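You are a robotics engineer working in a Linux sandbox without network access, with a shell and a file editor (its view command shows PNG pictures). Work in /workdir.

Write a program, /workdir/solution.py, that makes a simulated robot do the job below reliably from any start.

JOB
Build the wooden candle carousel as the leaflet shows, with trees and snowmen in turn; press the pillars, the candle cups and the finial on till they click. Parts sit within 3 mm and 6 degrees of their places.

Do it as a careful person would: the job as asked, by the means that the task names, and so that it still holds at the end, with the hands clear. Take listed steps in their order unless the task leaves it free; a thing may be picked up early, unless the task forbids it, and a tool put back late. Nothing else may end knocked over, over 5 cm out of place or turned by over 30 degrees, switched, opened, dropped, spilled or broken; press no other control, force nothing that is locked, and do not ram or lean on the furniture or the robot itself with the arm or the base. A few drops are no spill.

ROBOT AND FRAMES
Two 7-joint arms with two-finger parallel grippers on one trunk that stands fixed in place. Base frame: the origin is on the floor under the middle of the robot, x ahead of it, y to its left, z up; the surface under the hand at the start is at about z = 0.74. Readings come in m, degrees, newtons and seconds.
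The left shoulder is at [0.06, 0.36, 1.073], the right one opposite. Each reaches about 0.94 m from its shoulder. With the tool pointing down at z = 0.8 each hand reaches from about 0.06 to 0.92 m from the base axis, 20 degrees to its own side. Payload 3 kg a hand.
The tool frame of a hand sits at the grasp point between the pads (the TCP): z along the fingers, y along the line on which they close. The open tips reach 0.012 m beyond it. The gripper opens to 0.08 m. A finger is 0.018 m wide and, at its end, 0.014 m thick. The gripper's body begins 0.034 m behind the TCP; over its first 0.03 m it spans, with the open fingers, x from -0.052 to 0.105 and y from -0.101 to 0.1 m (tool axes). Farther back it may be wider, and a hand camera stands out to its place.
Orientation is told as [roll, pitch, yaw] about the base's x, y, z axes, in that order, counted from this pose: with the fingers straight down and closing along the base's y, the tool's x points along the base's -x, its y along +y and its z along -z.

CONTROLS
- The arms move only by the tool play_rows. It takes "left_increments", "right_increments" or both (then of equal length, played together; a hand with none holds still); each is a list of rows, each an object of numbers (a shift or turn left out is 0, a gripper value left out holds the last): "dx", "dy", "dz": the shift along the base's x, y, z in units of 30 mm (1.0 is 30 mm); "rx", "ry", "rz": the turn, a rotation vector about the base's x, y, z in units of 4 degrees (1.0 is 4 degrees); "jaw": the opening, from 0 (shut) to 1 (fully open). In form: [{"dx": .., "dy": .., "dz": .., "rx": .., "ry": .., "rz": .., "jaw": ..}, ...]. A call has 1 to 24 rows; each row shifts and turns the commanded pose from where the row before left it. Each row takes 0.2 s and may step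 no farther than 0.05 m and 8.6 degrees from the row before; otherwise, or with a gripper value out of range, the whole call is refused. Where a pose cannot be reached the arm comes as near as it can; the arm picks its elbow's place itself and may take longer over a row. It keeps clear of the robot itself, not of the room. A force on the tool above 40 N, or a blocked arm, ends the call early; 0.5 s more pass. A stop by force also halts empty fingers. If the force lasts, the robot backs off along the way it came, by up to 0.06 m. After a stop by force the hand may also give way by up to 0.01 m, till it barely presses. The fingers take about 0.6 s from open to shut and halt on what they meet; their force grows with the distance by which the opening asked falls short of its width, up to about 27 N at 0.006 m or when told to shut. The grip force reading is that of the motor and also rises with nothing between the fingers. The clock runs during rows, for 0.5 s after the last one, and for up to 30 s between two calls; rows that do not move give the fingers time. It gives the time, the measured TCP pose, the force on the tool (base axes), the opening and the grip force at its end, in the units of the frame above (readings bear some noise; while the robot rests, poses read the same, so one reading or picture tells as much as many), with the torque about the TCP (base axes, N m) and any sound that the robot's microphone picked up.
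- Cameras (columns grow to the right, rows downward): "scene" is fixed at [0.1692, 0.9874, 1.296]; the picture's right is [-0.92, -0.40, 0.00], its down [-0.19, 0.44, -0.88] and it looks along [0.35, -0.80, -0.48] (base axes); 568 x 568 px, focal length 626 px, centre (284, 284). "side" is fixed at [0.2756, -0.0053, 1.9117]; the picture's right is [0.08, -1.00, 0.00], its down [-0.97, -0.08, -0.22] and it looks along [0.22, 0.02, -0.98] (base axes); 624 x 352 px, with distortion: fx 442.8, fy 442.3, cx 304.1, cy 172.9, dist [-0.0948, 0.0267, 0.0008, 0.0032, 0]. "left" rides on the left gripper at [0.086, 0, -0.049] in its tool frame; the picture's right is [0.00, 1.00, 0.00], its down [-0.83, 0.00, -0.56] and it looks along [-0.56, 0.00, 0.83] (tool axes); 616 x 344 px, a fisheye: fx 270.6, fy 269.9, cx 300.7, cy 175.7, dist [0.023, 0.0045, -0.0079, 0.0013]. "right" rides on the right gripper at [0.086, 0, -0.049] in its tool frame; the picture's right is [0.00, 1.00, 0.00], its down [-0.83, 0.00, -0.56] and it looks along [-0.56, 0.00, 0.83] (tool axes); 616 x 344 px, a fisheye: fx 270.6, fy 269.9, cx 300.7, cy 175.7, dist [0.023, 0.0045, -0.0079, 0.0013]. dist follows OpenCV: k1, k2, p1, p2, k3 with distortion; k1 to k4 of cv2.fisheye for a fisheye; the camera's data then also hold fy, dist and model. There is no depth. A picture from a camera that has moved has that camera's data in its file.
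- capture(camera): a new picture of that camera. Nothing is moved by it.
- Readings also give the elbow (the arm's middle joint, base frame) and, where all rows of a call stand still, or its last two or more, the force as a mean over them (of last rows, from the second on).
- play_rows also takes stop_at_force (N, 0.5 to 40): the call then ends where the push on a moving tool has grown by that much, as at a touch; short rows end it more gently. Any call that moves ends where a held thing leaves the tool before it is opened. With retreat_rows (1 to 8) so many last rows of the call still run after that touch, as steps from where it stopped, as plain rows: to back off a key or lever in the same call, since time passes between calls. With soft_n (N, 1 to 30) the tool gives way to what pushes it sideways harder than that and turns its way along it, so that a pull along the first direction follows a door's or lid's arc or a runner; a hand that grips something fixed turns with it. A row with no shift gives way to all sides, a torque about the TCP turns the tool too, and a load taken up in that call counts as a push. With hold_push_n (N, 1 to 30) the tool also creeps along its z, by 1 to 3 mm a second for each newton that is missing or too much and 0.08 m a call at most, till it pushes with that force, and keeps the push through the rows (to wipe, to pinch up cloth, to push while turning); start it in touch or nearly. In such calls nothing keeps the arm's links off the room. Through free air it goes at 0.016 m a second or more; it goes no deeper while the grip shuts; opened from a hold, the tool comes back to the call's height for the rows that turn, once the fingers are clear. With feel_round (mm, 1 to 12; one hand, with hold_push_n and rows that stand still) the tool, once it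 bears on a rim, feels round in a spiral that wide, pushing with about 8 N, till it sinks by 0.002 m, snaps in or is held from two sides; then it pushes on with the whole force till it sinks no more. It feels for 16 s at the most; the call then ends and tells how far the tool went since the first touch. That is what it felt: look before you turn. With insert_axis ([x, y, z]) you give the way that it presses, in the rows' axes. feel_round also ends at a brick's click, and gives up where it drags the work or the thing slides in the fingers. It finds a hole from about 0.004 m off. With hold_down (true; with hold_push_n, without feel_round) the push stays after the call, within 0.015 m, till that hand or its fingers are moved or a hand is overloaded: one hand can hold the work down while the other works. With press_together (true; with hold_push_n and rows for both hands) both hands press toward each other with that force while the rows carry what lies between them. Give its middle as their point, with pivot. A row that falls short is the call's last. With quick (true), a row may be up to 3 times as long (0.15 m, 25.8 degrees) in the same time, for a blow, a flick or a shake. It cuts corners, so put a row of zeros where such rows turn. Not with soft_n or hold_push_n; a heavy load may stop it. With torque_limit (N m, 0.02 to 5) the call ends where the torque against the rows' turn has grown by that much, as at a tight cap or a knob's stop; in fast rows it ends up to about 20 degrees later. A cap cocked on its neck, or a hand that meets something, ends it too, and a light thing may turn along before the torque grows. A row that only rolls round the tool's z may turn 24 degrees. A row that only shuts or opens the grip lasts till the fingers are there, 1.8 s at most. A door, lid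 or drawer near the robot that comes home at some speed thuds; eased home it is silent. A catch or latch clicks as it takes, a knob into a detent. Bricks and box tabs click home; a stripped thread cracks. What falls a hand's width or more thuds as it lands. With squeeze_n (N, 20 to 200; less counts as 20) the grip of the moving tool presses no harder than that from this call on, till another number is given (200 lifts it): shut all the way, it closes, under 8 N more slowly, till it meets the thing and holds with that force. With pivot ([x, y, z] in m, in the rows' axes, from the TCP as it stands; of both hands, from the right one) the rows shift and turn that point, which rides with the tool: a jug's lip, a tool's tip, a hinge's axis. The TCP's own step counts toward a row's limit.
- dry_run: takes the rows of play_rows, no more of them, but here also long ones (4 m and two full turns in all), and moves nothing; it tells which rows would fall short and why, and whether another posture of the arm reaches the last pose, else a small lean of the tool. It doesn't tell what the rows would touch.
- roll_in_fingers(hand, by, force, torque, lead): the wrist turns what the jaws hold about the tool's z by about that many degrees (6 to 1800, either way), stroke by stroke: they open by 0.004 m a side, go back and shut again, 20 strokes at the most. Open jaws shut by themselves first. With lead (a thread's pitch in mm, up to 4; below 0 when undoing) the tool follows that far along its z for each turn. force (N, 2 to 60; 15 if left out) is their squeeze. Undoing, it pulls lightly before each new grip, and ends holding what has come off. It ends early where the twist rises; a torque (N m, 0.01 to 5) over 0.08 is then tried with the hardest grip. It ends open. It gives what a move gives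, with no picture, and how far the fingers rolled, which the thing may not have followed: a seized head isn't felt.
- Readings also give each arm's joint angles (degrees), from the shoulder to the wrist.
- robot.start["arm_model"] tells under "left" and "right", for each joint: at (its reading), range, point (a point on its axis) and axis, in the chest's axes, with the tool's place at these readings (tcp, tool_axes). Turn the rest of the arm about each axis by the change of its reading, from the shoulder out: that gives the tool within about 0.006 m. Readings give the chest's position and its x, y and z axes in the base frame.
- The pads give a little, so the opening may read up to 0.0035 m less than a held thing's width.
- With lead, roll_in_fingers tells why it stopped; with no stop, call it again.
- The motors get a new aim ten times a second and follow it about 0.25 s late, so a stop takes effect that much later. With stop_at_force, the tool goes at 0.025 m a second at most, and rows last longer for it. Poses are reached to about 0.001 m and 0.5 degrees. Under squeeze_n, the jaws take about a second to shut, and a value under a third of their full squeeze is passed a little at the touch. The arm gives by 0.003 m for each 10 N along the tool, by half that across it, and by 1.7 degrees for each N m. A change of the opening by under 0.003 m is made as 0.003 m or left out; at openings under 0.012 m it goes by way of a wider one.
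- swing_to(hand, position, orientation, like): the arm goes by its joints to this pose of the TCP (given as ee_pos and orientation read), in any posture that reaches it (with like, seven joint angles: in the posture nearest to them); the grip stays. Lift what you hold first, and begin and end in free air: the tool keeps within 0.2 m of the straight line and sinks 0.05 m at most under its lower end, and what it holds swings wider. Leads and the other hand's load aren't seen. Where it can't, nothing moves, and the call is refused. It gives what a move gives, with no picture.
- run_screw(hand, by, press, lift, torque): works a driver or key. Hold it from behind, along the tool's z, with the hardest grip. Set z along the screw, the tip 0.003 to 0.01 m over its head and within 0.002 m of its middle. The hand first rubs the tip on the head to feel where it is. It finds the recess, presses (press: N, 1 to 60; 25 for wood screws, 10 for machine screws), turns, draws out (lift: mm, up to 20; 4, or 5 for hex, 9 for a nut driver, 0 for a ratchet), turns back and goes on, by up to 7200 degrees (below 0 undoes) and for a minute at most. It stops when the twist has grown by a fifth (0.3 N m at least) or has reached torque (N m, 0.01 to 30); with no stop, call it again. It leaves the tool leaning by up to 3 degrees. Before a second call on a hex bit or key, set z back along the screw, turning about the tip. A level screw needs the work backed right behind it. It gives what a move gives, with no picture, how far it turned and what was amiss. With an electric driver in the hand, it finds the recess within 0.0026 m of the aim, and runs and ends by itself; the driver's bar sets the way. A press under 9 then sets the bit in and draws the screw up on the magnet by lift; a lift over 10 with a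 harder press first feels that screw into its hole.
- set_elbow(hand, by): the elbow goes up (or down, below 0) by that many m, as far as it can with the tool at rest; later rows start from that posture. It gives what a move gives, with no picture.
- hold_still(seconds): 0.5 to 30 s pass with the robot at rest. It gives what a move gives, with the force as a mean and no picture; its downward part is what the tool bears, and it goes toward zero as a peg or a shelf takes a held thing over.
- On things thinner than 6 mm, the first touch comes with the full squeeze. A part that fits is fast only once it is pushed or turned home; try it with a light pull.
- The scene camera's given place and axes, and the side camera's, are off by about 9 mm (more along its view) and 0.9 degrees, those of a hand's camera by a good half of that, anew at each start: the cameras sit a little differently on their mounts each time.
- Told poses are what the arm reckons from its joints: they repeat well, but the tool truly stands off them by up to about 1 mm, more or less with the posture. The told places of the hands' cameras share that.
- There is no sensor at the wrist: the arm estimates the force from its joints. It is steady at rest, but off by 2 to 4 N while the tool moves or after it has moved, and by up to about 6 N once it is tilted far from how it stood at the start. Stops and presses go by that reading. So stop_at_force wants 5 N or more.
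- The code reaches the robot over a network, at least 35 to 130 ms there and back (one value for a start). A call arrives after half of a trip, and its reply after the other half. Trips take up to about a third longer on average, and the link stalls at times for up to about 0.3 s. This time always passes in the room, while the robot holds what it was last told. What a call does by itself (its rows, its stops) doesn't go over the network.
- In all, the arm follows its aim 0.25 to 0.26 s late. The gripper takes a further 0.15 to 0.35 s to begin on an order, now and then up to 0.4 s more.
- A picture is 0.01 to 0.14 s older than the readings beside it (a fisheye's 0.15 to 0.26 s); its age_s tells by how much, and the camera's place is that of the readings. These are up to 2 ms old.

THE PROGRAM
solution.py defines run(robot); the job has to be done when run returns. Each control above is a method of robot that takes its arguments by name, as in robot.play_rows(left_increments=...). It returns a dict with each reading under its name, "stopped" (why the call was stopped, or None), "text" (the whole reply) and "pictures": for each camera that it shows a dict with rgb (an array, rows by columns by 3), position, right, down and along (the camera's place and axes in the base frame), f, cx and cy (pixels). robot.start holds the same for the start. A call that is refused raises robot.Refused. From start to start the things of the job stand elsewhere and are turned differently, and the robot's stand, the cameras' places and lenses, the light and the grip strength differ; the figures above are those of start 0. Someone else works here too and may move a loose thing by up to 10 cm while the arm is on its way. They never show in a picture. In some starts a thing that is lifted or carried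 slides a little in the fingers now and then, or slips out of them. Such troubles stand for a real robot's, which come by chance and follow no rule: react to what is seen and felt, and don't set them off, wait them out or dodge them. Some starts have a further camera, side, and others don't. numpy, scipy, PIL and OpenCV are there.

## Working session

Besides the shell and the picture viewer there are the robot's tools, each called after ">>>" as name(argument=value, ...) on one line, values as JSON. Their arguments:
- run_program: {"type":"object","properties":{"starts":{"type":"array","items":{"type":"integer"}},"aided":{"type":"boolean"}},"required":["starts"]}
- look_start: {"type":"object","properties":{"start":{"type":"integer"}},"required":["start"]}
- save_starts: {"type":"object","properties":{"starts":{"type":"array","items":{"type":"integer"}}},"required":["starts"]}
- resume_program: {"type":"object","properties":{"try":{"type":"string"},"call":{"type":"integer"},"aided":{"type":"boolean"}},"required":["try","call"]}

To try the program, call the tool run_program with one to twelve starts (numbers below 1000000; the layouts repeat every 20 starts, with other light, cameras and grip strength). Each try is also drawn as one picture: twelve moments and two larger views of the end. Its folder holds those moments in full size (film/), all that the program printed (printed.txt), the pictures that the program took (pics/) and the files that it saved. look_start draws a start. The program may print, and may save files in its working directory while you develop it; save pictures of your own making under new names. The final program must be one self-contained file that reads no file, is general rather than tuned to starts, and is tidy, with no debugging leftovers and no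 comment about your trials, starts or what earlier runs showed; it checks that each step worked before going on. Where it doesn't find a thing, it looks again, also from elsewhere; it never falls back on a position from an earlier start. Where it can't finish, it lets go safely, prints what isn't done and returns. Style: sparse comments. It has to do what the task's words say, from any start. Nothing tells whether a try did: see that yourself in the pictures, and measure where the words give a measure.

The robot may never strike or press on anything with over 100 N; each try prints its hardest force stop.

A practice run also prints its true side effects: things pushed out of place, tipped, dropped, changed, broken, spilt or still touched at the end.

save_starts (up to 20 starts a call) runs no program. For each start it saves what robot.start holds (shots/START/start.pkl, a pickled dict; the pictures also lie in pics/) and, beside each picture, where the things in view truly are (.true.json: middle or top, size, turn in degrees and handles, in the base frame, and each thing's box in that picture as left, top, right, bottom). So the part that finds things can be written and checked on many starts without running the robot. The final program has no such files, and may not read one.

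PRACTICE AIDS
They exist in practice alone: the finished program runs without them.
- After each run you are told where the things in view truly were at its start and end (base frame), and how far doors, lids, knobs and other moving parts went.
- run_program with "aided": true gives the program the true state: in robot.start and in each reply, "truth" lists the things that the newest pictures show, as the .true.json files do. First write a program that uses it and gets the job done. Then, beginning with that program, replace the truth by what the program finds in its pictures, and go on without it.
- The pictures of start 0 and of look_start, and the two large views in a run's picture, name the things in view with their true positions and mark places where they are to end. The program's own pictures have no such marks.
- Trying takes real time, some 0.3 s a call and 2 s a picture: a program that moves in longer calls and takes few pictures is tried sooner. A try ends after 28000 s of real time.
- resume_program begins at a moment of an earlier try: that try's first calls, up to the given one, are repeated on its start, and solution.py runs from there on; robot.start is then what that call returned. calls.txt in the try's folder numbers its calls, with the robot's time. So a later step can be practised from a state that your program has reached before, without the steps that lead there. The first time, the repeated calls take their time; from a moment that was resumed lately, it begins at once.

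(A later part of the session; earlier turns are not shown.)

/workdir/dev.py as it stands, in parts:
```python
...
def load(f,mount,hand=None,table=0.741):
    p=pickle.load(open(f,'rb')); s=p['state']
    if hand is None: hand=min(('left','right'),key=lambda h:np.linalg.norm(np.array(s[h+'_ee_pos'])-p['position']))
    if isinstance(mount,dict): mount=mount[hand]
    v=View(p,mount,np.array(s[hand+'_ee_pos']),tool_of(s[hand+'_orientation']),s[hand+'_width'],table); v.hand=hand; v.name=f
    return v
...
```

```bash
cd /workdir && cat src/d_arm.py; cat dev.py; cat t2.py; cat t7.py; cat t3.py
```

```text
# ---------------------------------------------------------------- the arms
# A pose is (x, y, z, roll, pitch, yaw) of the TCP; a pitch below 0 leans the hand to its camera's side.

CAMERA, CAMERA_LOOKS = np.array([0.086, 0, -0.049]), np.array([-0.563, 0, 0.826])
MARGINS = (2, 4, 7, 11, 16)
TRAVEL_HEIGHT = 1.1


class Trouble(Exception):
    """A step did not go as it should."""


def tool_axes(poses):
    return Rotation.from_euler('xyz', np.asarray(poses)[..., 3:], degrees=True).as_matrix() * (-1, 1, -1)


def raised(pose, by):
    return np.asarray(pose) + (0, 0, by, 0, 0, 0)


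def at_height(pose, z):
    return raised(pose, z - pose[2])


def camera_pose(eye, yaw, pitch):
    pose = np.array([*eye, 0, pitch, yaw], float)
    pose[:3] -= tool_axes(pose) @ CAMERA
    return pose


def shell(low, high, step=6):
    """Points on the faces of the block between two four-sided ends."""
    low, high = np.array(low, float), np.array(high, float)
    counts = [int(np.linalg.norm(d) / step) + 2 for d in (low[1] - low[0], low[3] - low[0], high[0] - low[0])]
    u, v, w = np.array(list(itertools.product(*(np.linspace(0, 1, n) for n in counts)))).T
    keep = (u % 1 == 0) | (v % 1 == 0) | (w % 1 == 0)
    blend = np.c_[(1 - u) * (1 - v), u * (1 - v), u * v, (1 - u) * v]
    return (blend @ low * (1 - w[:, None]) + blend @ high * w[:, None])[keep] * MM


def globe(centre, radius, count):
    z = 1 - (2 * np.arange(count) + 1) / count
    a = 2.399963 * np.arange(count)
    return (np.array(centre) + radius * np.c_[np.sqrt(1 - z * z) * np.cos(a), np.sqrt(1 - z * z) * np.sin(a), z]) * MM


FINGER_POINTS = np.vstack([shell(slab((-9, 9), (0, 14), 12), slab((-9, 9), (0, 17), -6)),
                           shell(slab((-9, 9), (4, 17), -6), slab((-10.5, 10.5), (14, 30), -34))])
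BODY_POINTS = np.vstack([
    shell(slab((-20, 20), (-101, 101), -34), slab((-21, 21), (-101, 101), -100), 7),
    shell(slab((-20, 20), (-30, 30), -50), slab((-32, 32), (-25, 25), -100), 8),
    shell(slab((-52, -28), (-16, 16), -46), slab((-52, -28), (-16, 16), -80)),
    shell([(92, -12, -52), (108, -12, -70), (108, 12, -70), (92, 12, -52)],
          [(71, -12, -64), (89, -12, -84), (89, 12, -84), (71, 12, -64)]),
    shell(slab((20, 86), (-10, 10), -62), slab((20, 86), (-10, 10), -90), 8),
    np.vstack([ring(r, z, 44) for r, z in ((38, -100), (45, -103), (48, -112), (50, -122), (50, -134), (50, -148))]) * MM,
    globe((0, 62, -130), 28, 120)])
WRIST_POINTS = globe((0, 0, 0), 53, 70)


def finger_points(width):
    points = FINGER_POINTS + (0, width / 2, 0)
    return np.vstack([points, points * (1, -1, 1)])


class Relief:
    """Height maps of the things on the table, grown by each of the margins."""

    LOW, SIZE = np.array([0.0, -0.9]), (1300, 1900)

    def __init__(self, things, table):
        self.table = table
        posts = np.vstack([t.posts() for t in things])
        self.posts = posts[np.argsort(posts[:, 3])]
        self.maps = {}

    def heights(self, points, margin):
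        if margin not in self.maps:
            image = np.zeros(self.SIZE, np.uint16)
            for x, y, r, top in (self.posts - (*self.LOW, 0, 0)) / MM:
                cv2.circle(image, (round(y * 4), round(x * 4)), round((r + margin) * 4), 10 * (top + margin), -1, shift=2)
            self.maps[margin] = image.ravel()
        i, j = (np.clip((points[..., k] - self.LOW[k]) / MM + 0.5, 0, self.SIZE[k] - 1).astype(np.int32) for k in (0, 1))
        return self.maps[margin][i * self.SIZE[1] + j] * np.float32(0.1 * MM)

    def lift(self, points, margin):
        """How far each set of points must rise to keep the margin."""
        return (np.maximum(self.heights(points, margin), self.table + margin * MM) - points[..., 2]).max(-1)

    def room(self, poses, width):
        """The widest margin that the hand keeps at each pose, or 0."""
        axes = tool_axes(poses).transpose(0, 2, 1).astype(np.float32)
        body, fingers = (np.float32(poses[:, None, :3]) + np.float32(p) @ axes for p in (BODY_POINTS, finger_points(width)))
        room = np.zeros(len(poses))
        alive = np.flatnonzero(fingers[..., 2].min(1) > self.table + 0.5 * MM)
        for margin in MARGINS:
            alive = alive[(self.heights(fingers[alive], margin) <= fingers[alive, :, 2]).all(1)]
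            alive = alive[self.lift(body[alive], margin) <= 0]
            room[alive] = margin
        return room


class Arm:
    def __init__(self, robot, side):
        self.robot, self.side, self.mount = robot, side, Mount()
        self.sign = 1 if side == 'left' else -1
        self.shoulder = np.array(robot.start['chest position']) + (0.06, 0.36 * self.sign, 0)
        self.park = np.array([0.42, 0.66 * self.sign, TRAVEL_HEIGHT, 0, 0, 0])
        self.reading, self.held, self.clicked = robot.start, None, False
        self.pose = np.zeros(6)
        self.pose = self.unwind(self.measured[None])[0]

    @property
    def measured(self):
        pose = np.r_[self.reading[self.side + '_ee_pos'], self.reading[self.side + '_orientation']]
        pose[5] = self.pose[5] + wrap(pose[5] - self.pose[5])
        return pose

    @property
    def width(self):
        return self.reading[self.side + '_width']

    def azimuth(self, poses):
        d = poses[:, :3] - 0.207 * tool_axes(poses)[..., 2] - self.shoulder
        return np.degrees(np.arctan2(d[:, 1], d[:, 0]))

    def unwind(self, poses):
        """The same poses, with the yaw counted the way that the last joint can turn."""
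        middle = self.azimuth(poses) - 45 * self.sign
        return np.c_[poses[:, :5], middle + wrap(poses[:, 5] - middle)]

    def posture(self, poses):
        """With the elbow up: how far inside its limits the arm is (about mm), and points on wrist and forearm."""
        axes = tool_axes(poses)
        z = axes[..., 2]
        knuckle = poses[:, :3] - 0.207 * z
        back = -unit((knuckle - self.shoulder) * (1, 1, 0))
        for _ in range(5):
            wrist = knuckle + 0.088 * back
            span = np.linalg.norm(wrist - self.shoulder, axis=1)
            out = (wrist - self.shoulder) / span[:, None]
            dip = np.arccos(np.clip((span ** 2 + 0.393 ** 2 - 0.327 ** 2) / (2 * 0.393 * span), -1, 1)) + 0.211
            forearm = out * np.cos(dip)[:, None] - unit(UP - out * out[:, 2:]) * np.sin(dip)[:, None]
            straight = (forearm * z).sum(1)
            back = unit(back - unit(forearm - z * straight[:, None]) * 3)
            back = unit(back - z * (back * z).sum(1, keepdims=True))
        hinge = np.cross(z, back)
        twist = np.degrees(np.arccos(np.clip((hinge * unit(np.cross(UP, out))).sum(1), -1, 1)))
        roll = poses[:, 5] - self.azimuth(poses)
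        roll += wrap(np.degrees(np.arctan2((back * axes[..., 1]).sum(1), (back * axes[..., 0]).sum(1))) - roll)
        ease = np.min([(0.712 - span) / MM, (span - 0.27) / MM, (np.minimum(wrist, knuckle)[:, 0] - 0.2) / MM,
                       2 * (152 - np.abs(roll + 45 * self.sign)), 2 * (100 - twist), 300 * (0.92 - straight)], 0)
        centres = np.stack([knuckle + 0.04 * z, knuckle, knuckle - 0.04 * z]
                           + [wrist + hinge * side - forearm * d for side in (-0.04, 0.04) for d in (0, 0.09, 0.18)], 1)
        return ease, (centres[:, :, None] + WRIST_POINTS).reshape(len(poses), -1, 3)

    def ease(self, poses, relief):
        ease, wrist = self.posture(poses)
        return np.where(relief.lift(wrist, 11) > 0, -1.0, ease)

    def route(self, start, end, relief, width, held=None):
        """Poses from start to end, each as low as clears everything; None if out of reach."""
        best = None
        between = (start + end) / 2
        across = np.r_[np.cross(unit((end - start)[:3] * (1, 1, 0)), UP), 0, 0, 0]
        local = np.vstack([BODY_POINTS[::2], finger_points(width)[::2]] + ([held.envelope()] if held else []))
        for bow in (0, -0.1, 0.1, -0.2, 0.2):
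            corners = np.array([start, between + across * bow, end])
            count = int(np.linalg.norm(np.diff(corners, axis=0) * (1, 1, 0, 0, 0.002, 0.002), axis=1).sum() / 0.012) + 3
            t = np.linspace(0, 1, count)[:, None]
            poses = start + (end - start) * t + across * bow * 4 * t * (1 - t)
            poses[:, 2] = min(start[2], end[2])
            points = poses[:, None, :3] + local @ tool_axes(poses).transpose(0, 2, 1)
            z = poses[:, 2] + np.maximum(relief.lift(points, 16), relief.lift(self.posture(poses)[1], 16) + 0.01)
            z = np.max([z, np.r_[z[1:], z[-1]], np.r_[z[0], z[:-1]]], 0)
            z[0], z[-1] = max(z[0], start[2]), max(z[-1], end[2])
            poses[:, 2] = np.minimum(np.maximum.accumulate(z), np.maximum.accumulate(z[::-1])[::-1])
            poses = np.vstack([start, poses, end])
            cost = poses[:, 2].mean() + 0.3 * abs(bow)
            if self.posture(poses)[0][1:].min() > -3 and (best is None or cost < best[0]):
                best = cost, poses
            if best is not None and held is None:
                break
        return None if best is None else best[1]

    def rows(self, poses, pace, start=None):
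        """Rows along the poses, at about pace (m) a row and gently at both ends."""
        poses = np.vstack([self.pose if start is None else start, poses])
        steps = np.diff(poses, axis=0)
        length = np.r_[0, np.cumsum(np.maximum(np.linalg.norm(steps[:, :3], axis=1) / pace,
                                               np.linalg.norm(steps[:, 3:], axis=1) / min(8, 300 * pace)) + 1e-6)]
        count = int(np.ceil(length[-1]))
        shares = np.ones(count) if count < 3 else np.r_[0.35, 0.7, np.ones(count - 2), 0.7, 0.35]
        marks = np.r_[0, np.cumsum(shares)] / shares.sum() * length[-1]
        poses = np.stack([np.interp(marks, length, column) for column in poses.T], 1)
        axes = tool_axes(poses)
        turns = Rotation.from_matrix(axes[1:] @ axes[:-1].transpose(0, 2, 1)).as_rotvec(degrees=True)
        values = np.c_[np.diff(poses[:, :3], axis=0) / 0.03, turns / 4]
        return [dict(zip(('dx', 'dy', 'dz', 'rx', 'ry', 'rz'), map(float, v))) for v in values], poses[1:]

    def can_follow(self, poses):
        picks = np.unique(np.linspace(0, len(poses) - 1, 24).round().astype(int))
        poses = np.vstack([self.pose, poses[picks]])
        axes = tool_axes(poses)
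        turns = Rotation.from_matrix(axes[1:] @ axes[:-1].transpose(0, 2, 1)).as_rotvec(degrees=True)
        rows = [dict(zip(('dx', 'dy', 'dz', 'rx', 'ry', 'rz'), map(float, v)))
                for v in np.c_[np.diff(poses[:, :3], axis=0) / 0.03, turns / 4]]
        try:
            reply = self.robot.dry_run(**{self.side + '_increments': rows})
        except self.robot.Refused:
            return False
        note('dry', self.side, reply['text'][:300])
        return 'fall short' not in reply['text']

    def play(self, rows, **options):
        self.reading = self.robot.play_rows(**{self.side + '_increments': rows}, **options)
        self.clicked |= any(word in str(self.reading.get('heard')) for word in ('snap', 'click'))
        short = any('out of reach' in key for key in self.reading)
        return self.reading['stopped'] or ('out of reach' if short else None)

    def follow(self, poses, pace=0.04, jaw=None, settle=0, **options):
        """Moves along the poses; returns why it stopped early, or None."""
        rows, marks = self.rows(np.atleast_2d(poses), pace)
        if jaw is not None:
            rows[0]['jaw'] = min(jaw / 0.08, 1.0)
        rows += [{'dx': 0.0}] * settle
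        for first in range(0, len(rows), 24):
            stopped = self.play(rows[first:first + 24], **options)
            self.pose = marks[min(first + 24, len(marks)) - 1]
            if stopped:
                self.pose = self.measured
                return stopped
        return None

    def move(self, poses, pace=0.04, **options):
        stopped = self.follow(poses, pace, **options)
        if stopped:
            raise Trouble(f'the {self.side} arm stopped: {stopped}')
        if self.held and self.width < 0.002:
            raise Trouble(f'the {self.held.kind} slipped out')

    def jaws(self, width):
        self.play([{'jaw': min(width / 0.08, 1.0)}])

    def look(self, table):
        pose = self.measured
        picture = self.robot.capture(camera=self.side)['pictures'][self.side]
        return View(picture, self.mount, pose[:3], tool_axes(pose), self.width, table)

    def holding(self, pose=None):
        """The held thing where it is in the room."""
        pose = self.measured if pose is None else pose
        axes = tool_axes(pose)
        return Thing(self.held.kind, pose[:3] + axes @ self.held.pos, axes @ self.held.rot)

    def twisted(self):
        joints = self.reading[self.side + '_joint angles']
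        return abs(joints[2]) > 60

    def untwist(self):
        """Goes to its parking place, there taking the plain posture with the elbow up."""
        like = [-self.sign * -0 + -41.0, -18.0, 0.0, 131.0, 0.0, 67.0, -41.0]
        try:
            self.reading = self.robot.swing_to(hand=self.side, position=list(raised(self.park, 0.05)[:3]),
                                               orientation=[0.0, 0.0, 0.0], like=like)
        except self.robot.Refused:
            return
        self.pose = self.unwind(self.measured[None])[0]


def in_tool(thing, pose):
    axes = tool_axes(pose)
    return Thing(thing.kind, (thing.pos - pose[:3]) @ axes, axes.T @ thing.rot)


import glob,pickle,time,sys,os,json
_src=''.join(open(f).read() for f in sorted(glob.glob('/workdir/src/[a-z]_*.py')))
open('/workdir/_all.py','w').write(_src)
from _all import *
from crop import crop
from mont import mont
from tr import things as truth
np.set_printoptions(precision=4,suppress=True,linewidth=200)
def tool_of(o): return Rotation.from_euler('xyz',o,degrees=True).as_matrix()@np.diag([-1.,1,-1])
def load(f,mount,hand=None,table=0.741):
    p=pickle.load(open(f,'rb')); s=p['state']
    if hand is None: hand=min(('left','right'),key=lambda h:np.linalg.norm(np.array(s[h+'_ee_pos'])-p['position']))
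    if isinstance(mount,dict): mount=mount[hand]
    v=View(p,mount,np.array(s[hand+'_ee_pos']),tool_of(s[hand+'_orientation']),s[hand+'_width'],table); v.hand=hand; v.name=f
    return v
def draw(v,things,s=3,others=(),pad=15,box=None,mask=False):
    rows=visible_edges(v,things,others); UV=v.project(rows[:,:3])
    if box is None:
        if not len(UV): return np.zeros((10,10,3),np.uint8)
        box=(*np.maximum(UV.min(0).astype(int)-pad,0),*np.minimum(UV.max(0).astype(int)+pad,(616,344)))
    x0,y0,x1,y1=box; im=v.rgb[...,::-1].copy()
    if mask: im[v.clear<.5]//=2
    c=crop(im,x0,y0,x1,y1,s,grid=False)
    for u,r in zip(UV,rows): cv2.circle(c,(int((u[0]-x0+.5)*s),int((u[1]-y0+.5)*s)),1 if s>1.5 else 0,(0,255,0) if r[9]>=0 else (255,255,0),-1)
    return c
PAL=np.array([(200,160,120),(60,170,230),(40,70,130),(0,255,255),(0,0,255),(0,170,0),(255,255,255),(200,0,200)],np.float32)
def classes(v): return np.einsum('chw,ck->hwk',v.colours*(0.4+0.6*v.clear),PAL).astype(np.uint8)
from dev import *
def find_base(views,table=0.741):
    g=grid(0.008)+UP*table
    seed=votes(views,g+UP*0.021,WALNUT)
    pl=g[seed>0.3]
    sc=likeness(views,SHAPES['base'],pl,EYE)
    return Thing('base',pl[sc.argmax()]),sc.max()
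def base_yaw(views,base):
    yaws=np.arange(0,90,1.0); sc=[]
    for y in yaws:
        t=Thing('base',base.pos,spin(y)); s=0
        for r,ph in((88,0),(66,45)):
            P=t.world(np.vstack([ring(r,BASE_TOP+z,4,ph) for z in(6,9)])*MM)
            s+=(1-votes(views,P,WALNUT)).mean()
        sc.append(s)
    sc=np.array(sc); return yaws[sc.argmax()],sc.max()-np.median(sc)
out={}
for s in range(100,110):
    tb=[t for t in truth(s%20) if 'base' in t['name']][0]
    for h in('left','right'):
        t0=time.time(); m=Mount()
        vs=[load(f,m,h) for f in sorted(glob.glob(f'runs/006_start{s}/sv_{h}_*.pkl'))]
        b,sc=find_base(vs)
        q=refine(vs,[b],(10,10,2,0,0,0),(12,8,5,3,2),mount=m)
        m.known=True
        for v in vs: v.mask_fingers()
        y,ys=base_yaw(vs,b); b.rot=spin(y)
        q=refine(vs,[b],(3,3,2,0,0,2),(3,2,1.5),mount=m)
        print(s,h,'%.2f %.2f'%(sc,q),((b.pos-[*tb['centre'][:2],.74])*1000).round(1),'yaw %.1f %.2f'%(wrap(b.yaw-tb['yaw'],90),ys),(m.error*1000).round(1),'%.1fs'%(time.time()-t0))
        out[s,h]=m.error
pickle.dump(out,open('mounts6.pkl','wb'))
from dev import *
import t3
for k in SHAPES:
    if k not in('rack','leaflet'): print(k,[(round(np.degrees(a)),round(b*1000,1)) for a,b in SHAPES[k].rests()],len(Thing(k,(0,0,0)).posts()))
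AREA=((0.2,-0.62),(1.0,0.8))
for s in map(int,sys.argv[1:]):
    vs=t3.views(s); T=t3.true_things(s); known=[]; print('==',s)
    for kind in('base','leaflet','rack','fan','turntable','frame','candle','pillar','cup','tree','snowman','finial'):
        t0=time.time(); sh=SHAPES[kind]
        if kind in('candle','pillar'):
            rack=known[2]; C=[(likeness(vs,sh,p[None],EYE)[0],Thing(kind,p)) for p in rack.world(RACK_SLOTS)]
        else: C=candidates(vs,kind,0.742,sh.rests() if kind=='finial' else [(0,0)],AREA)
        out=[]
        for sc,t in C:
            if kind not in('candle','pillar') and overlaps(t,known): continue
            out.append((confirm(vs,t,known,5),sc,t))
        out.sort(key=lambda o:-o[0]-o[1]); txt=''; n=0
        for q,sc,t in out:
            if n>sh.count: break
            if overlaps(t,[k for k in known if k.kind==kind]): continue
            d=min([apart(t.pos,o.pos) for o in T if o.kind==kind]+[9])*1000
            txt+=(' | ' if n==sh.count else ' ')+'%.2f/%.2f'%(sc,q)+('(%.0f)'%d if d<20 else '')
            if n<sh.count: known.append(t)
            n+=1
        print(kind,txt,'%.1fs'%(time.time()-t0))
    mont([draw(v,known,1.5,box=(0,0,616,344)) for v in (vs[2],vs[4],vs[7],vs[9])],2,f'v/s{s}.jpg')
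from dev import *
import _all
M=pickle.load(open('mounts6.pkl','rb'))
KIND={'base':'base','turntable':'turntable','snowman':'snowman','candle':'candle','tree':'tree','frame':'frame','fan':'fan','pillar':'pillar','cup':'cup'}
def tone(v):
    sm=cv2.GaussianBlur(v.rgb.astype(np.float32),(0,0),0.6); log=np.log(sm+6)
    t=np.dstack([log[...,0]-log[...,1],log[...,1]-log[...,2],log[...,1]])
    uv=v.project(grid(0.008)+UP*0.741); sp=sample(t,uv[sample(v.clear,uv)>.99]); sp=sp[(sp[:,2]>3.6)&(np.abs(sp[:,:2])<.3).all(1)]
    w=sp[:,0]+sp[:,1]; return t-np.median(sp[w<np.percentile(w,10)+.07],0)
def views(s):
    ms={}
    for h in('left','right'): ms[h]=Mount(); ms[h].error=M[s,h]; ms[h].known=True
    return [load(f,ms) for f in sorted(glob.glob(f'runs/006_start{s}/sv_*.pkl'))]
def true_things(s):
    T=[]
    for t in truth(s%20):
        k=t['name'].split()[-1]
        T.append(Thing(k,[*t['centre'][:2],t['foot_top_z'][0]+.0015],spin(t['yaw']+(45 if k=='frame' else 0))))
    return T
if __name__=='__main__':
  S={c:[] for c in range(8)}
  rng=np.random.default_rng(0)
  for s in range(100,110):
    vs=views(s); T=true_things(s); b=[t for t in T if t.kind=='base'][0]
    best=None
    for yaw in range(-20,21,2):
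        g=grid(0.005,(b.pos[0]+.1,b.pos[1]-.15),(b.pos[0]+.35,b.pos[1]+.15)).reshape(-1,3)+UP*.741
        sc=likeness(vs,SHAPES['leaflet'],g,spin(yaw))
        if best is None or sc.max()>best[0]: best=(sc.max(),g[sc.argmax()],yaw)
    L=Thing('leaflet',best[1],spin(best[2])); q=refine(vs,[L],(10,10,2,0,2,3),(8,5,3,2),others=T)
    print(s,'leaflet %.2f %.2f'%(best[0],q),L.pos-b.pos,L.yaw,np.degrees(np.arcsin(L.axis[0]))); T.append(L)
    for t in T:
        if t.kind=='fan':
            sc=[likeness(vs,t.shape,t.pos[None],spin(y))[0] for y in range(45)]; t.rot=spin(np.argmax(sc))
        if t.kind!='leaflet': refine(vs,[t],(2,2,.5,0,0,3*bool(t.shape.period)),(3,2),others=[o for o in T if o is not t])
    for v in vs:
        tn=tone(v)
        for t in T:
            if np.linalg.norm(t.pos-v.eye)>0.62: continue
            for c,w,P in t.shape.marks:
                if w<0: continue
                P=t.world(P[rng.integers(0,len(P),30)]+rng.normal(0,.001,(30,3))); uv=v.project(P); ok=sample(v.clear,uv)>.99
                for o in T:
                    if o is not t: ok&=~o.hides(P,v.eye)
                if t.kind=='snowman' and c==WHITE:
                    d=unit(v.eye-P); ok&=(np.hypot(d[:,0],d[:,1])/d[:,2]*(t.pos[2]+.05-P[:,2]))>0.013
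                if t.kind=='leaflet': ok&=rng.random(30)<.5
                S[c].append(np.c_[sample(tn,uv[ok]),np.full(ok.sum(),list(SHAPES).index(t.kind))])
        P=np.c_[rng.uniform(b.pos[0]-.1,b.pos[0]+.2,300),rng.uniform(b.pos[1]-.45,b.pos[1]+.45,300),np.full(300,.741)]
        uv=v.project(P); ok=(sample(v.clear,uv)>.99)
        for o in T: ok&=~o.hides(P,v.eye)
        x=sample(tn,uv[ok]); x=x[(np.abs(x[:,:2])<.12).all(1)]
        S[0].append(np.c_[x,np.full(len(x),-1)])
  S={c:np.vstack(x) for c,x in S.items()}; pickle.dump(S,open('colsamples.pkl','wb'))
  ims=[]
  for a,b,ra,rb in((0,1,(-1,2),(-.5,2.5)),(0,2,(-1,2),(-2,1)),(1,2,(-.5,2.5),(-2,1)),(0,1,(-.2,.8),(-.2,.8)),(0,2,(-.2,.8),(-1.5,.8)),(1,2,(-.2,.8),(-1.5,.8))):
    im=np.full((600,600,3),40,np.uint8)
    A=np.vstack([np.c_[x,np.full(len(x),c)][rng.permutation(len(x))[:4000]] for c,x in S.items()]); A=A[rng.permutation(len(A))]
    X=((A[:,a]-ra[0])/(ra[1]-ra[0])*599).astype(int).clip(0,599); Y=599-((A[:,b]-rb[0])/(rb[1]-rb[0])*599).astype(int).clip(0,599)
    im[Y,X]=PAL[A[:,4].astype(int)]; ims.append(im)
  mont(ims,3,'v/a.png')
```

```bash
cd /workdir && cat xlib.py; echo ------; sed -n '/^def run/,$p' solution.py; echo -----; cat tr.py mont.py crop.py; ls runs runs/005_start7 | head -60; cat t6.py
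```

```text
import numpy as np, cv2, pickle, time
from scipy.spatial.transform import Rotation as Rot
R0=np.diag([-1.,1.,-1.])
def ori(roll=0,pitch=0,yaw=0): return Rot.from_euler('xyz',[roll,pitch,yaw],degrees=True).as_matrix()@R0
CAMP=np.array([0.086,0,-0.049])
class X:
    def __init__(s,robot):
        s.r=robot; s.last=robot.start; s.n=0; s.log=[]
    def pos(s,h): return np.array(s.last[h+'_ee_pos'])
    def rot(s,h): return ori(*s.last[h+'_orientation'])
    def play(s,h,rows,**k):
        t=time.time()
        s.last=s.r.play_rows(**{h+'_increments':rows},**k)
        s.show(h,'play %d %s'%(len(rows),k)); return s.last
    def show(s,h,tag=''):
        L=s.last
        extra={k:v for k,v in L.items() if not k.startswith(('left_','right_','left j','right j','stops so','chest','pictures','text','truth','time_s','arm_model')) and v is not None}
        print(tag,'t',L['time_s'],L[h+'_ee_pos'],L[h+'_orientation'],'F',L[h+'_ft_force'],'T',L[h+'_torque'],'w',L[h+'_width'],L[h+'_grip_force'],extra,list(L.get('pictures',{})))
    def rows(s,h,p,R=None,step=0.04,turn=7,jaw=None):
        d=np.asarray(p)-s.pos(h)
        rv=np.zeros(3) if R is None else Rot.from_matrix(R@s.rot(h).T).as_rotvec(degrees=True)
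        n=int(max(1,np.ceil(np.linalg.norm(d)/step),np.ceil(np.linalg.norm(rv)/turn)))
        row=dict(zip(('dx','dy','dz','rx','ry','rz'),map(float,np.r_[d/n/0.03,rv/n/4])))
        if jaw is not None: row['jaw']=jaw
        return [dict(row) for _ in range(n)]
    def go(s,h,p,R=None,step=0.04,turn=7,jaw=None,settle=2,**k):
        rows=s.rows(h,p,R,step,turn,jaw)+[{'dx':0.0}]*settle
        while rows:
            s.play(h,rows[:24],**k); rows=rows[24:]
            if s.last['stopped']: break
        return s.last
    def jaw(s,h,w,**k): return s.play(h,[{'jaw':w/0.08}],**k)
    def snap(s,cam,name):
        r=s.r.capture(camera=cam); p=r['pictures'][cam]
        if 'left_ee_pos' in r: s.last=r
        p=dict(p); p['state']={k:v for k,v in s.last.items() if k not in('pictures','text')}
        pickle.dump(p,open(f'{name}.pkl','wb')); cv2.imwrite(f'{name}.png',p['rgb'][...,::-1])
        return p
    def camgo(s,h,c,R,**k): return s.go(h,np.asarray(c)-R@CAMP,R,**k)
    def lookat(s,h,t,dist,R,**k):
        a=R@np.array([-0.563,0,0.826]); return s.camgo(h,np.asarray(t)-a*dist,R,**k)
class Y(X):
    """tracks the commanded pose"""
    def __init__(s,robot):
        super().__init__(robot)
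        s.cp={h:np.array(robot.start[h+'_ee_pos']) for h in('left','right')}
        s.cr={h:ori(*robot.start[h+'_orientation']) for h in('left','right')}
    def mpos(s,h): return np.array(s.last[h+'_ee_pos'])
    def pos(s,h): return s.cp[h].copy()
    def rot(s,h): return s.cr[h]
    def play(s,h,rows,**k):
        super().play(h,rows,**k)
        for r in rows:
            s.cp[h]=s.cp[h]+0.03*np.array([r.get(a,0) for a in('dx','dy','dz')])
            s.cr[h]=Rot.from_rotvec([4*r.get(a,0) for a in('rx','ry','rz')],degrees=True).as_matrix()@s.cr[h]
        if s.last['stopped'] or 'hold_push_n' in k or any('out of reach' in a for a in s.last):
            s.cp[h]=s.mpos(h); s.cr[h]=ori(*s.last[h+'_orientation'])
        return s.last
    def up(s,h,z,**k): return s.go(h,np.r_[s.pos(h)[:2],z],**k)
    def touch(s,h,z,f=6,step=0.003):
        return s.go(h,np.r_[s.pos(h)[:2],z],step=step,settle=0,stop_at_force=f)
    def pick(s,h,p,R,op=0.04,zs=0.95):
        s.up(h,max(zs,s.pos(h)[2]),settle=0); s.go(h,[p[0],p[1],zs],R,jaw=op/0.08,settle=0); s.go(h,p,R); s.jaw(h,0)
------
def run(robot):
    x=Y(robot)
    x.show=lambda h,t='':print(h,x.last[h+'_joint angles'],x.last[h+'_elbow'],x.last['stopped'],[k for k in x.last if 'reach' in k])
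    for h in PARK: x.up(h,1.12,settle=0)
    x.go('left',PARK['left'],settle=0)
    for h in ('right','left'):
        for i,(a,b,yaw,p) in enumerate(VIEWS[h]):
            x.camgo(h,(a,b,1.15),ori(0,p,yaw)); x.snap(h,f'sv_{h}_{i}')
        x.go(h,PARK[h],ori(),settle=0)
-----
import json,glob,pickle,sys
def things(s):
    T={}
    for f in glob.glob(f'shots/{s}/pics/*.true.json'):
        for t in json.load(open(f))['things']:
            T[(t['name'],tuple(t['centre']))]=t
    return [T[k] for k in sorted(T)]
if __name__=='__main__':
  for s in range(20):
    d=pickle.load(open(f'shots/{s}/start.pkl','rb'))
    print('==',s,d['left_ee_pos'],d['left_orientation'],d['right_ee_pos'],d['right_orientation'],d['chest position'],[ (c,p['rgb'].shape[:2],p['f']) for c,p in d['pictures'].items()], d['pictures']['scene']['position'])
    if s<3:
      for t in things(s): print('  ',{k:v for k,v in t.items() if k!='box'})
    else:
      print('  ','; '.join(f"{t['name'].split()[-1]} {t['centre'][0]:.2f},{t['centre'][1]:.2f}"+(f" yaw{t['yaw']:.0f} z{t['foot_top_z'][0]}" if t['name'].split()[-1] in('base','finial') else '') for t in things(s) if t['name'].split()[-1] not in ('candle',)))
import sys,cv2,numpy as np
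def mont(files,cols,out,scale=1.0):
    ims=[cv2.imread(f) if isinstance(f,str) else f for f in files]
    ims=[cv2.resize(i,None,fx=scale,fy=scale,interpolation=cv2.INTER_AREA if scale<1 else cv2.INTER_CUBIC) for i in ims]
    h=max(i.shape[0] for i in ims); w=max(i.shape[1] for i in ims)
    rows=(len(ims)+cols-1)//cols
    M=np.zeros((rows*h,cols*w,3),np.uint8)
    for k,i in enumerate(ims):
        M[k//cols*h:k//cols*h+i.shape[0],k%cols*w:k%cols*w+i.shape[1]]=i
    cv2.imwrite(out,M)
if __name__=='__main__':
    mont(sys.argv[4:],int(sys.argv[2]),sys.argv[1],float(sys.argv[3]))
import cv2,numpy as np,sys
from mont import mont
def crop(f,x0,y0,x1,y1,s,grid=True,flip=False):
    im=cv2.imread(f) if isinstance(f,str) else f
    c=cv2.resize(im[y0:y1,x0:x1],None,fx=s,fy=s,interpolation=cv2.INTER_CUBIC)
    if grid:
        for x in range((x0//10+1)*10,x1,10):
            X=int((x-x0+.5)*s); cv2.line(c,(X,0),(X,6),(255,255,0),1)
            if x%20==0: cv2.putText(c,str(x),(X-12,18),0,0.4,(255,255,0),1)
        for y in range((y0//10+1)*10,y1,10):
            Y=int((y-y0+.5)*s); cv2.line(c,(0,Y),(6,Y),(255,255,0),1)
            if y%20==0: cv2.putText(c,str(y),(8,Y+4),0,0.4,(255,255,0),1)
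    return c
runs:
002_start0
003_start7
004_start7
005_start7
006_start100
006_start101
006_start102
006_start103
006_start104
006_start105
006_start106
006_start107
006_start108
006_start109

runs/005_start7:
calls.txt
film
film.png
pi_grip.pkl
pi_grip.png
pi_lift.pkl
pi_lift.png
pi_on.pkl
pi_on.png
pi_on2.pkl
pi_on2.png
pi_over.pkl
pi_over.png
pics
printed.txt
sn_grip.pkl
sn_grip.png
sn_lift.pkl
sn_lift.png
sn_near0.0.pkl
sn_near0.0.png
sn_near0.003.pkl
sn_near0.003.png
sn_on.pkl
sn_on.png
sn_on2.pkl
sn_on2.png
sn_over.pkl
sn_over.png
solution.py
tt_grip.pkl
tt_grip.png
tt_lift.pkl
tt_lift.png
tt_on.pkl
tt_on.png
tt_on2.pkl
tt_on2.png
tt_on3.pkl
tt_on3.png
tt_over.pkl
tt_over.png
from t5 import *
ims=[]
vs=L('rack')+L('base_right')[:3]
SHAPES['rack']=Shape(1,[],[],130,22); t=Thing('rack',(0.6263,-0.0825,0.741),spin(0.7))
mk=lambda x:[Plate(WOOD,slab((x[0],x[1]),(-x[2],x[2]),x[3])),Plate(WOOD,slab((x[4],x[5]),(-x[6],x[6]),x[7]))]
oth=[Thing(k,t.world(np.array(p)*MM)) for k in RACK_SLOTS for p in RACK_SLOTS[k]]
shapefit(vs,t,mk,[-55,52,117,8,-48,-16,115,22],[3,3,3,1,3,3,3,1],(.1,1,.01,0,0,1),(10,8,6,4,3,2,1.5),oth)
ims+=[draw(v,[t]+oth,1.5) for v in vs[:3]]
vs=L('base_')+L('snowman'); t=Thing('leaflet',(0.605+0.234,0.172+0.043,0.741),spin(-3.6))
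def bd(w,h,a,z): return [(v*np.sin(np.radians(a)),u,z+v*np.cos(np.radians(a))) for u,v in((-w,0),(-w,h),(w,h),(w,0))]
mk=lambda x:[Plate(WHITE,bd(*x))]
import t3
shapefit(vs+t3.views(107),t,mk,[210,297,30,3],[3,10,2,2],(4,4,.01,0,0,1),(10,8,6,4,3,2,1.5))
ims+=[draw(v,[t],1,box=(0,0,616,344)) for v in t3.views(107)[1:4]]
mont(ims,3,'v/a.jpg')
# in-hand
R5='runs/005_start7/'; ims=[]
base=Thing('base',(0.6056,0.172,0.741),spin(92.5)); tt=Thing('turntable',(0.6056,0.172,0.765),spin(20))
for n,kind,g in(('sn_grip','snowman',38),('sn_lift','snowman',38),('sn_over','snowman',38),('sn_near0.003','snowman',38),('sn_near0.0','snowman',38),('sn_on','snowman',38),('pi_grip','pillar',108),('pi_lift','pillar',108),('pi_over','pillar',108),('pi_on','pillar',108)):
    v=load(R5+n+'.pkl',ms); p=Thing(kind,v.tcp-UP*g*MM); y=v.tool[:,1]; ax=np.c_[np.cross(y,UP),y,UP]
    q=refine([v],[p],(1.5,.4,1.5,.4,4,0),(5,3,2,1.5,1.5),pivot=v.tcp,axes=ax)
    txt=''; th=[p]
    if 'grip' not in n and 'lift' not in n:
        qb=refine([v],[base],(2,2,.5,0,0,1),(4,2,1.5,1.5),[tt,p]); qt=refine([v],[tt],(2,2,.5,0,0,3),(4,2,1.5,1.5),[p]); th+=[base,tt]
        pegs=tt.world(ring(32,8,4)*MM) if kind=='snowman' else base.world(ring(66,BASE_TOP,4,45)*MM)
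        d=min(pegs-p.pos,key=np.linalg.norm); txt='base %.2f %s tt %.2f %s %.1f  peg-foot %s'%(qb,base.pos,qt,tt.pos,tt.yaw,(d@ax*1000).round(2))
    print(n,'%.2f'%q,((p.pos-v.tcp)@ax*1000).round(2),'lean',np.degrees(p.axis@ax)[:2].round(2),txt)
    ims.append(draw(v,th,2,box=(150,40,450,344),mask=True))
mont(ims[1:9],4,'v/b.jpg')
```

View /workdir/start0/pics/000_scene.png

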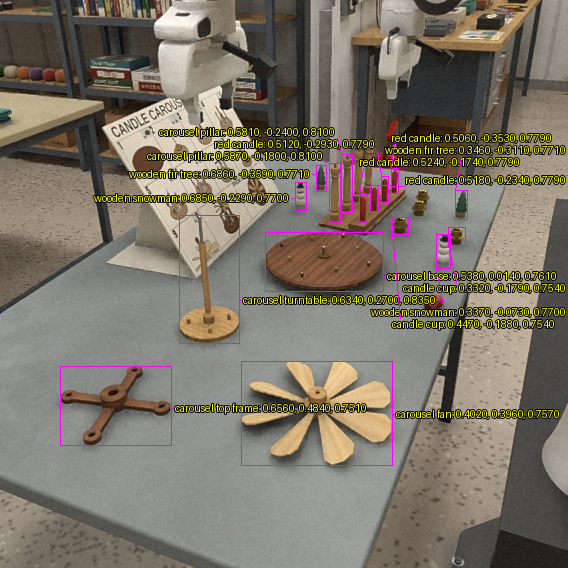

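```bash
cd /workdir && df -h . | tail -1 && python3 -c "
import pickle
d=pickle.load(open('shots/0/start.pkl','rb'))
for j in d['arm_model']['left']['joints'] if 'joints' in d['arm_model']['left'] else d['arm_model']['left'].items(): print(j)
print([k for k in d])
"; cat runs/005_start7/printed.txt | cut -c1-260 | grep -n "stop_at\|snap\|heard" | head -20; cat runs/005_start7/calls.txt | head -8; ls runs/005_start7/pics | head -5
```

```text
/dev/vda        252G  1.8G   80G   3% /
('at', [17.87, 20.37, 2.2, 94.3, -0.84, 65.38, 20.34])
('range', [[-164.0, 164.0], [-99.0, 99.0], [-164.0, 164.0], [6.0, 174.0], [-164.0, 164.0], [-33.0, 179.0], [-209.0, 119.0]])
('point', [[0.06, 0.36, 0.0], [0.06, 0.36, 0.0], [0.1647, 0.3262, 0.2962], [0.2373, 0.2995, 0.2675], [0.5973, 0.1677, 0.1823], [0.5973, 0.1677, 0.1823], [0.6798, 0.1373, 0.0753]])
('axis', [[0.0, 0.0, -1.0], [0.3069, 0.9517, 0.0], [-0.3313, 0.1068, -0.9374], [0.3409, 0.94, -0.0133], [-0.8525, 0.3151, 0.4171], [0.3467, 0.938, 0.0], [0.0006, -0.0002, 1.0]])
('slides', [False, False, False, False, False, False, False])
('tcp', [0.6798, 0.1373, -0.0247])
('tool_axes', [[-1.0, -0.001, 0.0006], [-0.001, 1.0, 0.0002], [-0.0006, 0.0002, -1.0]])
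['stopped', 'text', 'time_s', 'left_ee_pos', 'left_orientation', 'left_ft_force', 'left_torque', 'left_width', 'left_grip_force', 'left_joint angles', 'left_elbow', 'right_ee_pos', 'right_orientation', 'right_ft_force', 'right_torque', 'right_width', 'right_grip_force', 'right_joint angles', 'right_elbow', 'chest position', 'chest axes', 'pictures', 'arm_model']
10:play 9 {'stop_at_force': 6} t 13.8 [0.6049, 0.1757, 0.9517] [0.0, 0.0, 0.1] F [-1.3, 0.4, -0.8] T [-0.26, -0.02, 0.19] w 0.0043 40.1 {'stopped': "stopped in row 4 (left hand): the force on the tool changed by as much as was asked; the commanded pose now lies o
15:play 9 {'stop_at_force': 6} t 17.5 [0.6054, 0.1758, 0.9517] [0.0, 0.0, 0.1] F [-1.3, 0.1, -0.8] T [-0.1, 0.06, 0.44] w 0.0043 39.0 {'stopped': "stopped in row 4 (left hand): the force on the tool changed by as much as was asked; the commanded pose now lies on 
20:play 9 {'stop_at_force': 6} t 22.4 [0.6045, 0.174, 0.9338] [-0.2, -0.1, 0.1] F [-1.3, -0.3, -1.4] T [-0.28, -0.26, 0.18] w 0.0043 40.1 {'stopped': "stopped in row 9 (left hand): the force on the tool changed by as much as was asked; the commanded pose now lies
25:play 9 {'stop_at_force': 6} t 27.1 [0.6046, 0.1738, 0.9337] [-0.2, 0.0, 0.1] F [0.1, 0.0, 2.8] T [-0.29, 0.04, 0.09] w 0.0043 40.2 {} []
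30:play 9 {'stop_at_force': 6} t 31.9 [0.6043, 0.1733, 0.9338] [-0.2, 0.0, 0.1] F [-1.8, 0.2, 2.9] T [-0.41, -0.23, 0.2] w 0.0043 40.5 {} []
35:play 9 {'stop_at_force': 6} t 36.9 [0.605, 0.1727, 0.9339] [0.0, 0.0, 0.1] F [-0.6, -1.4, -0.1] T [-0.07, -0.1, 0.25] w 0.0043 39.9 {'stopped': "stopped in row 9 (left hand): the force on the tool changed by as much as was asked; the commanded pose now lies on
76:play 6 {'stop_at_force': 6} t 71.4 [0.5728, 0.1593, 0.8189] [0.1, -34.8, 19.9] F [0.2, 0.8, -1.8] T [0.26, -0.05, -0.39] w 0.0192 40.0 {'stopped': "stopped in row 5 (right hand): the force on the tool changed by as much as was asked; the commanded pose now lie
81:play 6 {'stop_at_force': 6} t 75.8 [0.5735, 0.1611, 0.8114] [0.1, -34.8, 19.9] F [-0.6, -0.1, 0.1] T [0.26, -0.07, -0.3] w 0.0192 40.2 {'stopped': "stopped in row 6 (right hand): the force on the tool changed by as much as was asked; the commanded pose now lie
86:play 6 {'stop_at_force': 6} t 80.3 [0.5736, 0.1605, 0.8113] [0.1, -34.8, 19.9] F [-0.4, -0.6, -0.2] T [0.35, 0.02, -0.15] w 0.0192 39.8 {'stopped': "stopped in row 6 (right hand): the force on the tool changed by as much as was asked; the commanded pose now li
91:play 6 {'stop_at_force': 6} t 84.1 [0.5745, 0.1605, 0.8194] [0.1, -34.8, 19.9] F [0.5, -0.2, -0.9] T [0.31, 0.04, -0.24] w 0.0192 40.5 {'stopped': "stopped in row 4 (right hand): the force on the tool changed by as much as was asked; the commanded pose now lie
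96:play 6 {'stop_at_force': 6} t 88.0 [0.5753, 0.1612, 0.82] [0.1, -34.8, 19.9] F [-0.4, 0.3, -0.1] T [0.34, 0.01, -0.3] w 0.0192 39.8 {'stopped': "stopped in row 4 (right hand): the force on the tool changed by as much as was asked; the commanded pose now lies o
112:play 6 {'stop_at_force': 6} t 110.5 [0.5597, 0.1205, 0.8715] [0.1, -8.1, 47.3] F [0.2, 0.9, 1.3] T [0.06, 0.17, -0.05] w 0.019 40.2 {'stopped': "stopped in row 6 (right hand): the force on the tool changed by as much as was asked; the commanded pose now lies o
117:play 6 {'stop_at_force': 6} t 114.9 [0.5601, 0.1218, 0.8715] [0.0, -8.1, 47.3] F [0.9, 0.3, 1.1] T [0.12, 0.06, -0.19] w 0.019 40.1 {'stopped': "stopped in row 6 (right hand): the force on the tool changed by as much as was asked; the commanded pose now lies o
122:play 6 {'stop_at_force': 6} t 119.5 [0.5608, 0.1225, 0.8715] [0.0, -8.1, 47.3] F [-0.1, 0.8, 0.4] T [0.11, 0.04, -0.07] w 0.019 40.0 {'stopped': "stopped in row 6 (right hand): the force on the tool changed by as much as was asked; the commanded pose now lies 
127:play 6 {'stop_at_force': 6} t 123.8 [0.5601, 0.1226, 0.8716] [0.0, -8.1, 47.3] F [0.2, 0.6, 0.1] T [0.13, 0.25, -0.27] w 0.0192 40.1 {'stopped': "stopped in row 6 (right hand): the force on the tool changed by as much as was asked; the commanded pose now lies 
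132:play 6 {'stop_at_force': 6} t 128.0 [0.5611, 0.123, 0.8716] [0.0, -8.1, 47.3] F [0.3, 0.3, 0.5] T [0.31, 0.03, -0.03] w 0.0192 40.3 {'stopped': "stopped in row 6 (right hand): the force on the tool changed by as much as was asked; the commanded pose now lies o
134:play 8 {'stop_at_force': 10} t 129.4 [0.5614, 0.1235, 0.8716] [0.1, -8.1, 47.3] F [-0.2, -0.8, 1.0] T [0.4, 0.01, -0.14] w 0.0192 39.9 {'stopped': "stopped in row 4 (right hand): the force on the tool changed by as much as was asked; the commanded pose now lie
136:play 8 {'stop_at_force': 15} t 131.3 [0.5612, 0.1231, 0.8703] [0.1, -8.2, 47.3] F [0.3, -0.8, 0.0] T [0.3, 0.1, -0.08] w 0.019 40.1 {'stopped': "stopped in row 6 (right hand): the force on the tool changed by as much as was asked; the commanded pose now lies o
138:play 8 {'stop_at_force': 20} t 133.4 [0.5612, 0.123, 0.8703] [0.1, -8.3, 47.3] F [-0.2, 0.0, 0.7] T [0.19, 0.12, -0.19] w 0.019 39.4 {'stopped': "stopped in row 8 (right hand): the force on the tool changed by as much as was asked; the commanded pose now lies 
140:play 8 {'stop_at_force': 25} t 135.7 [0.5613, 0.123, 0.8702] [0.0, -8.2, 47.3] F [-1.7, -1.5, 1.7] T [0.3, 0.13, -0.19] w 0.019 40.0 {'stopped': "stopped in row 8 (right hand): the force on the tool changed by as much as was asked; the commanded pose now lies 
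1 2.2 s play_rows
2 2.9 s play_rows
3 4.5 s play_rows
4 6.2 s play_rows
5 7.4 s play_rows
6 7.5 s capture
7 8.9 s play_rows
8 8.9 s capture
000_left.json
000_left.png
000_right.json
000_right.png
000_scene.json
```

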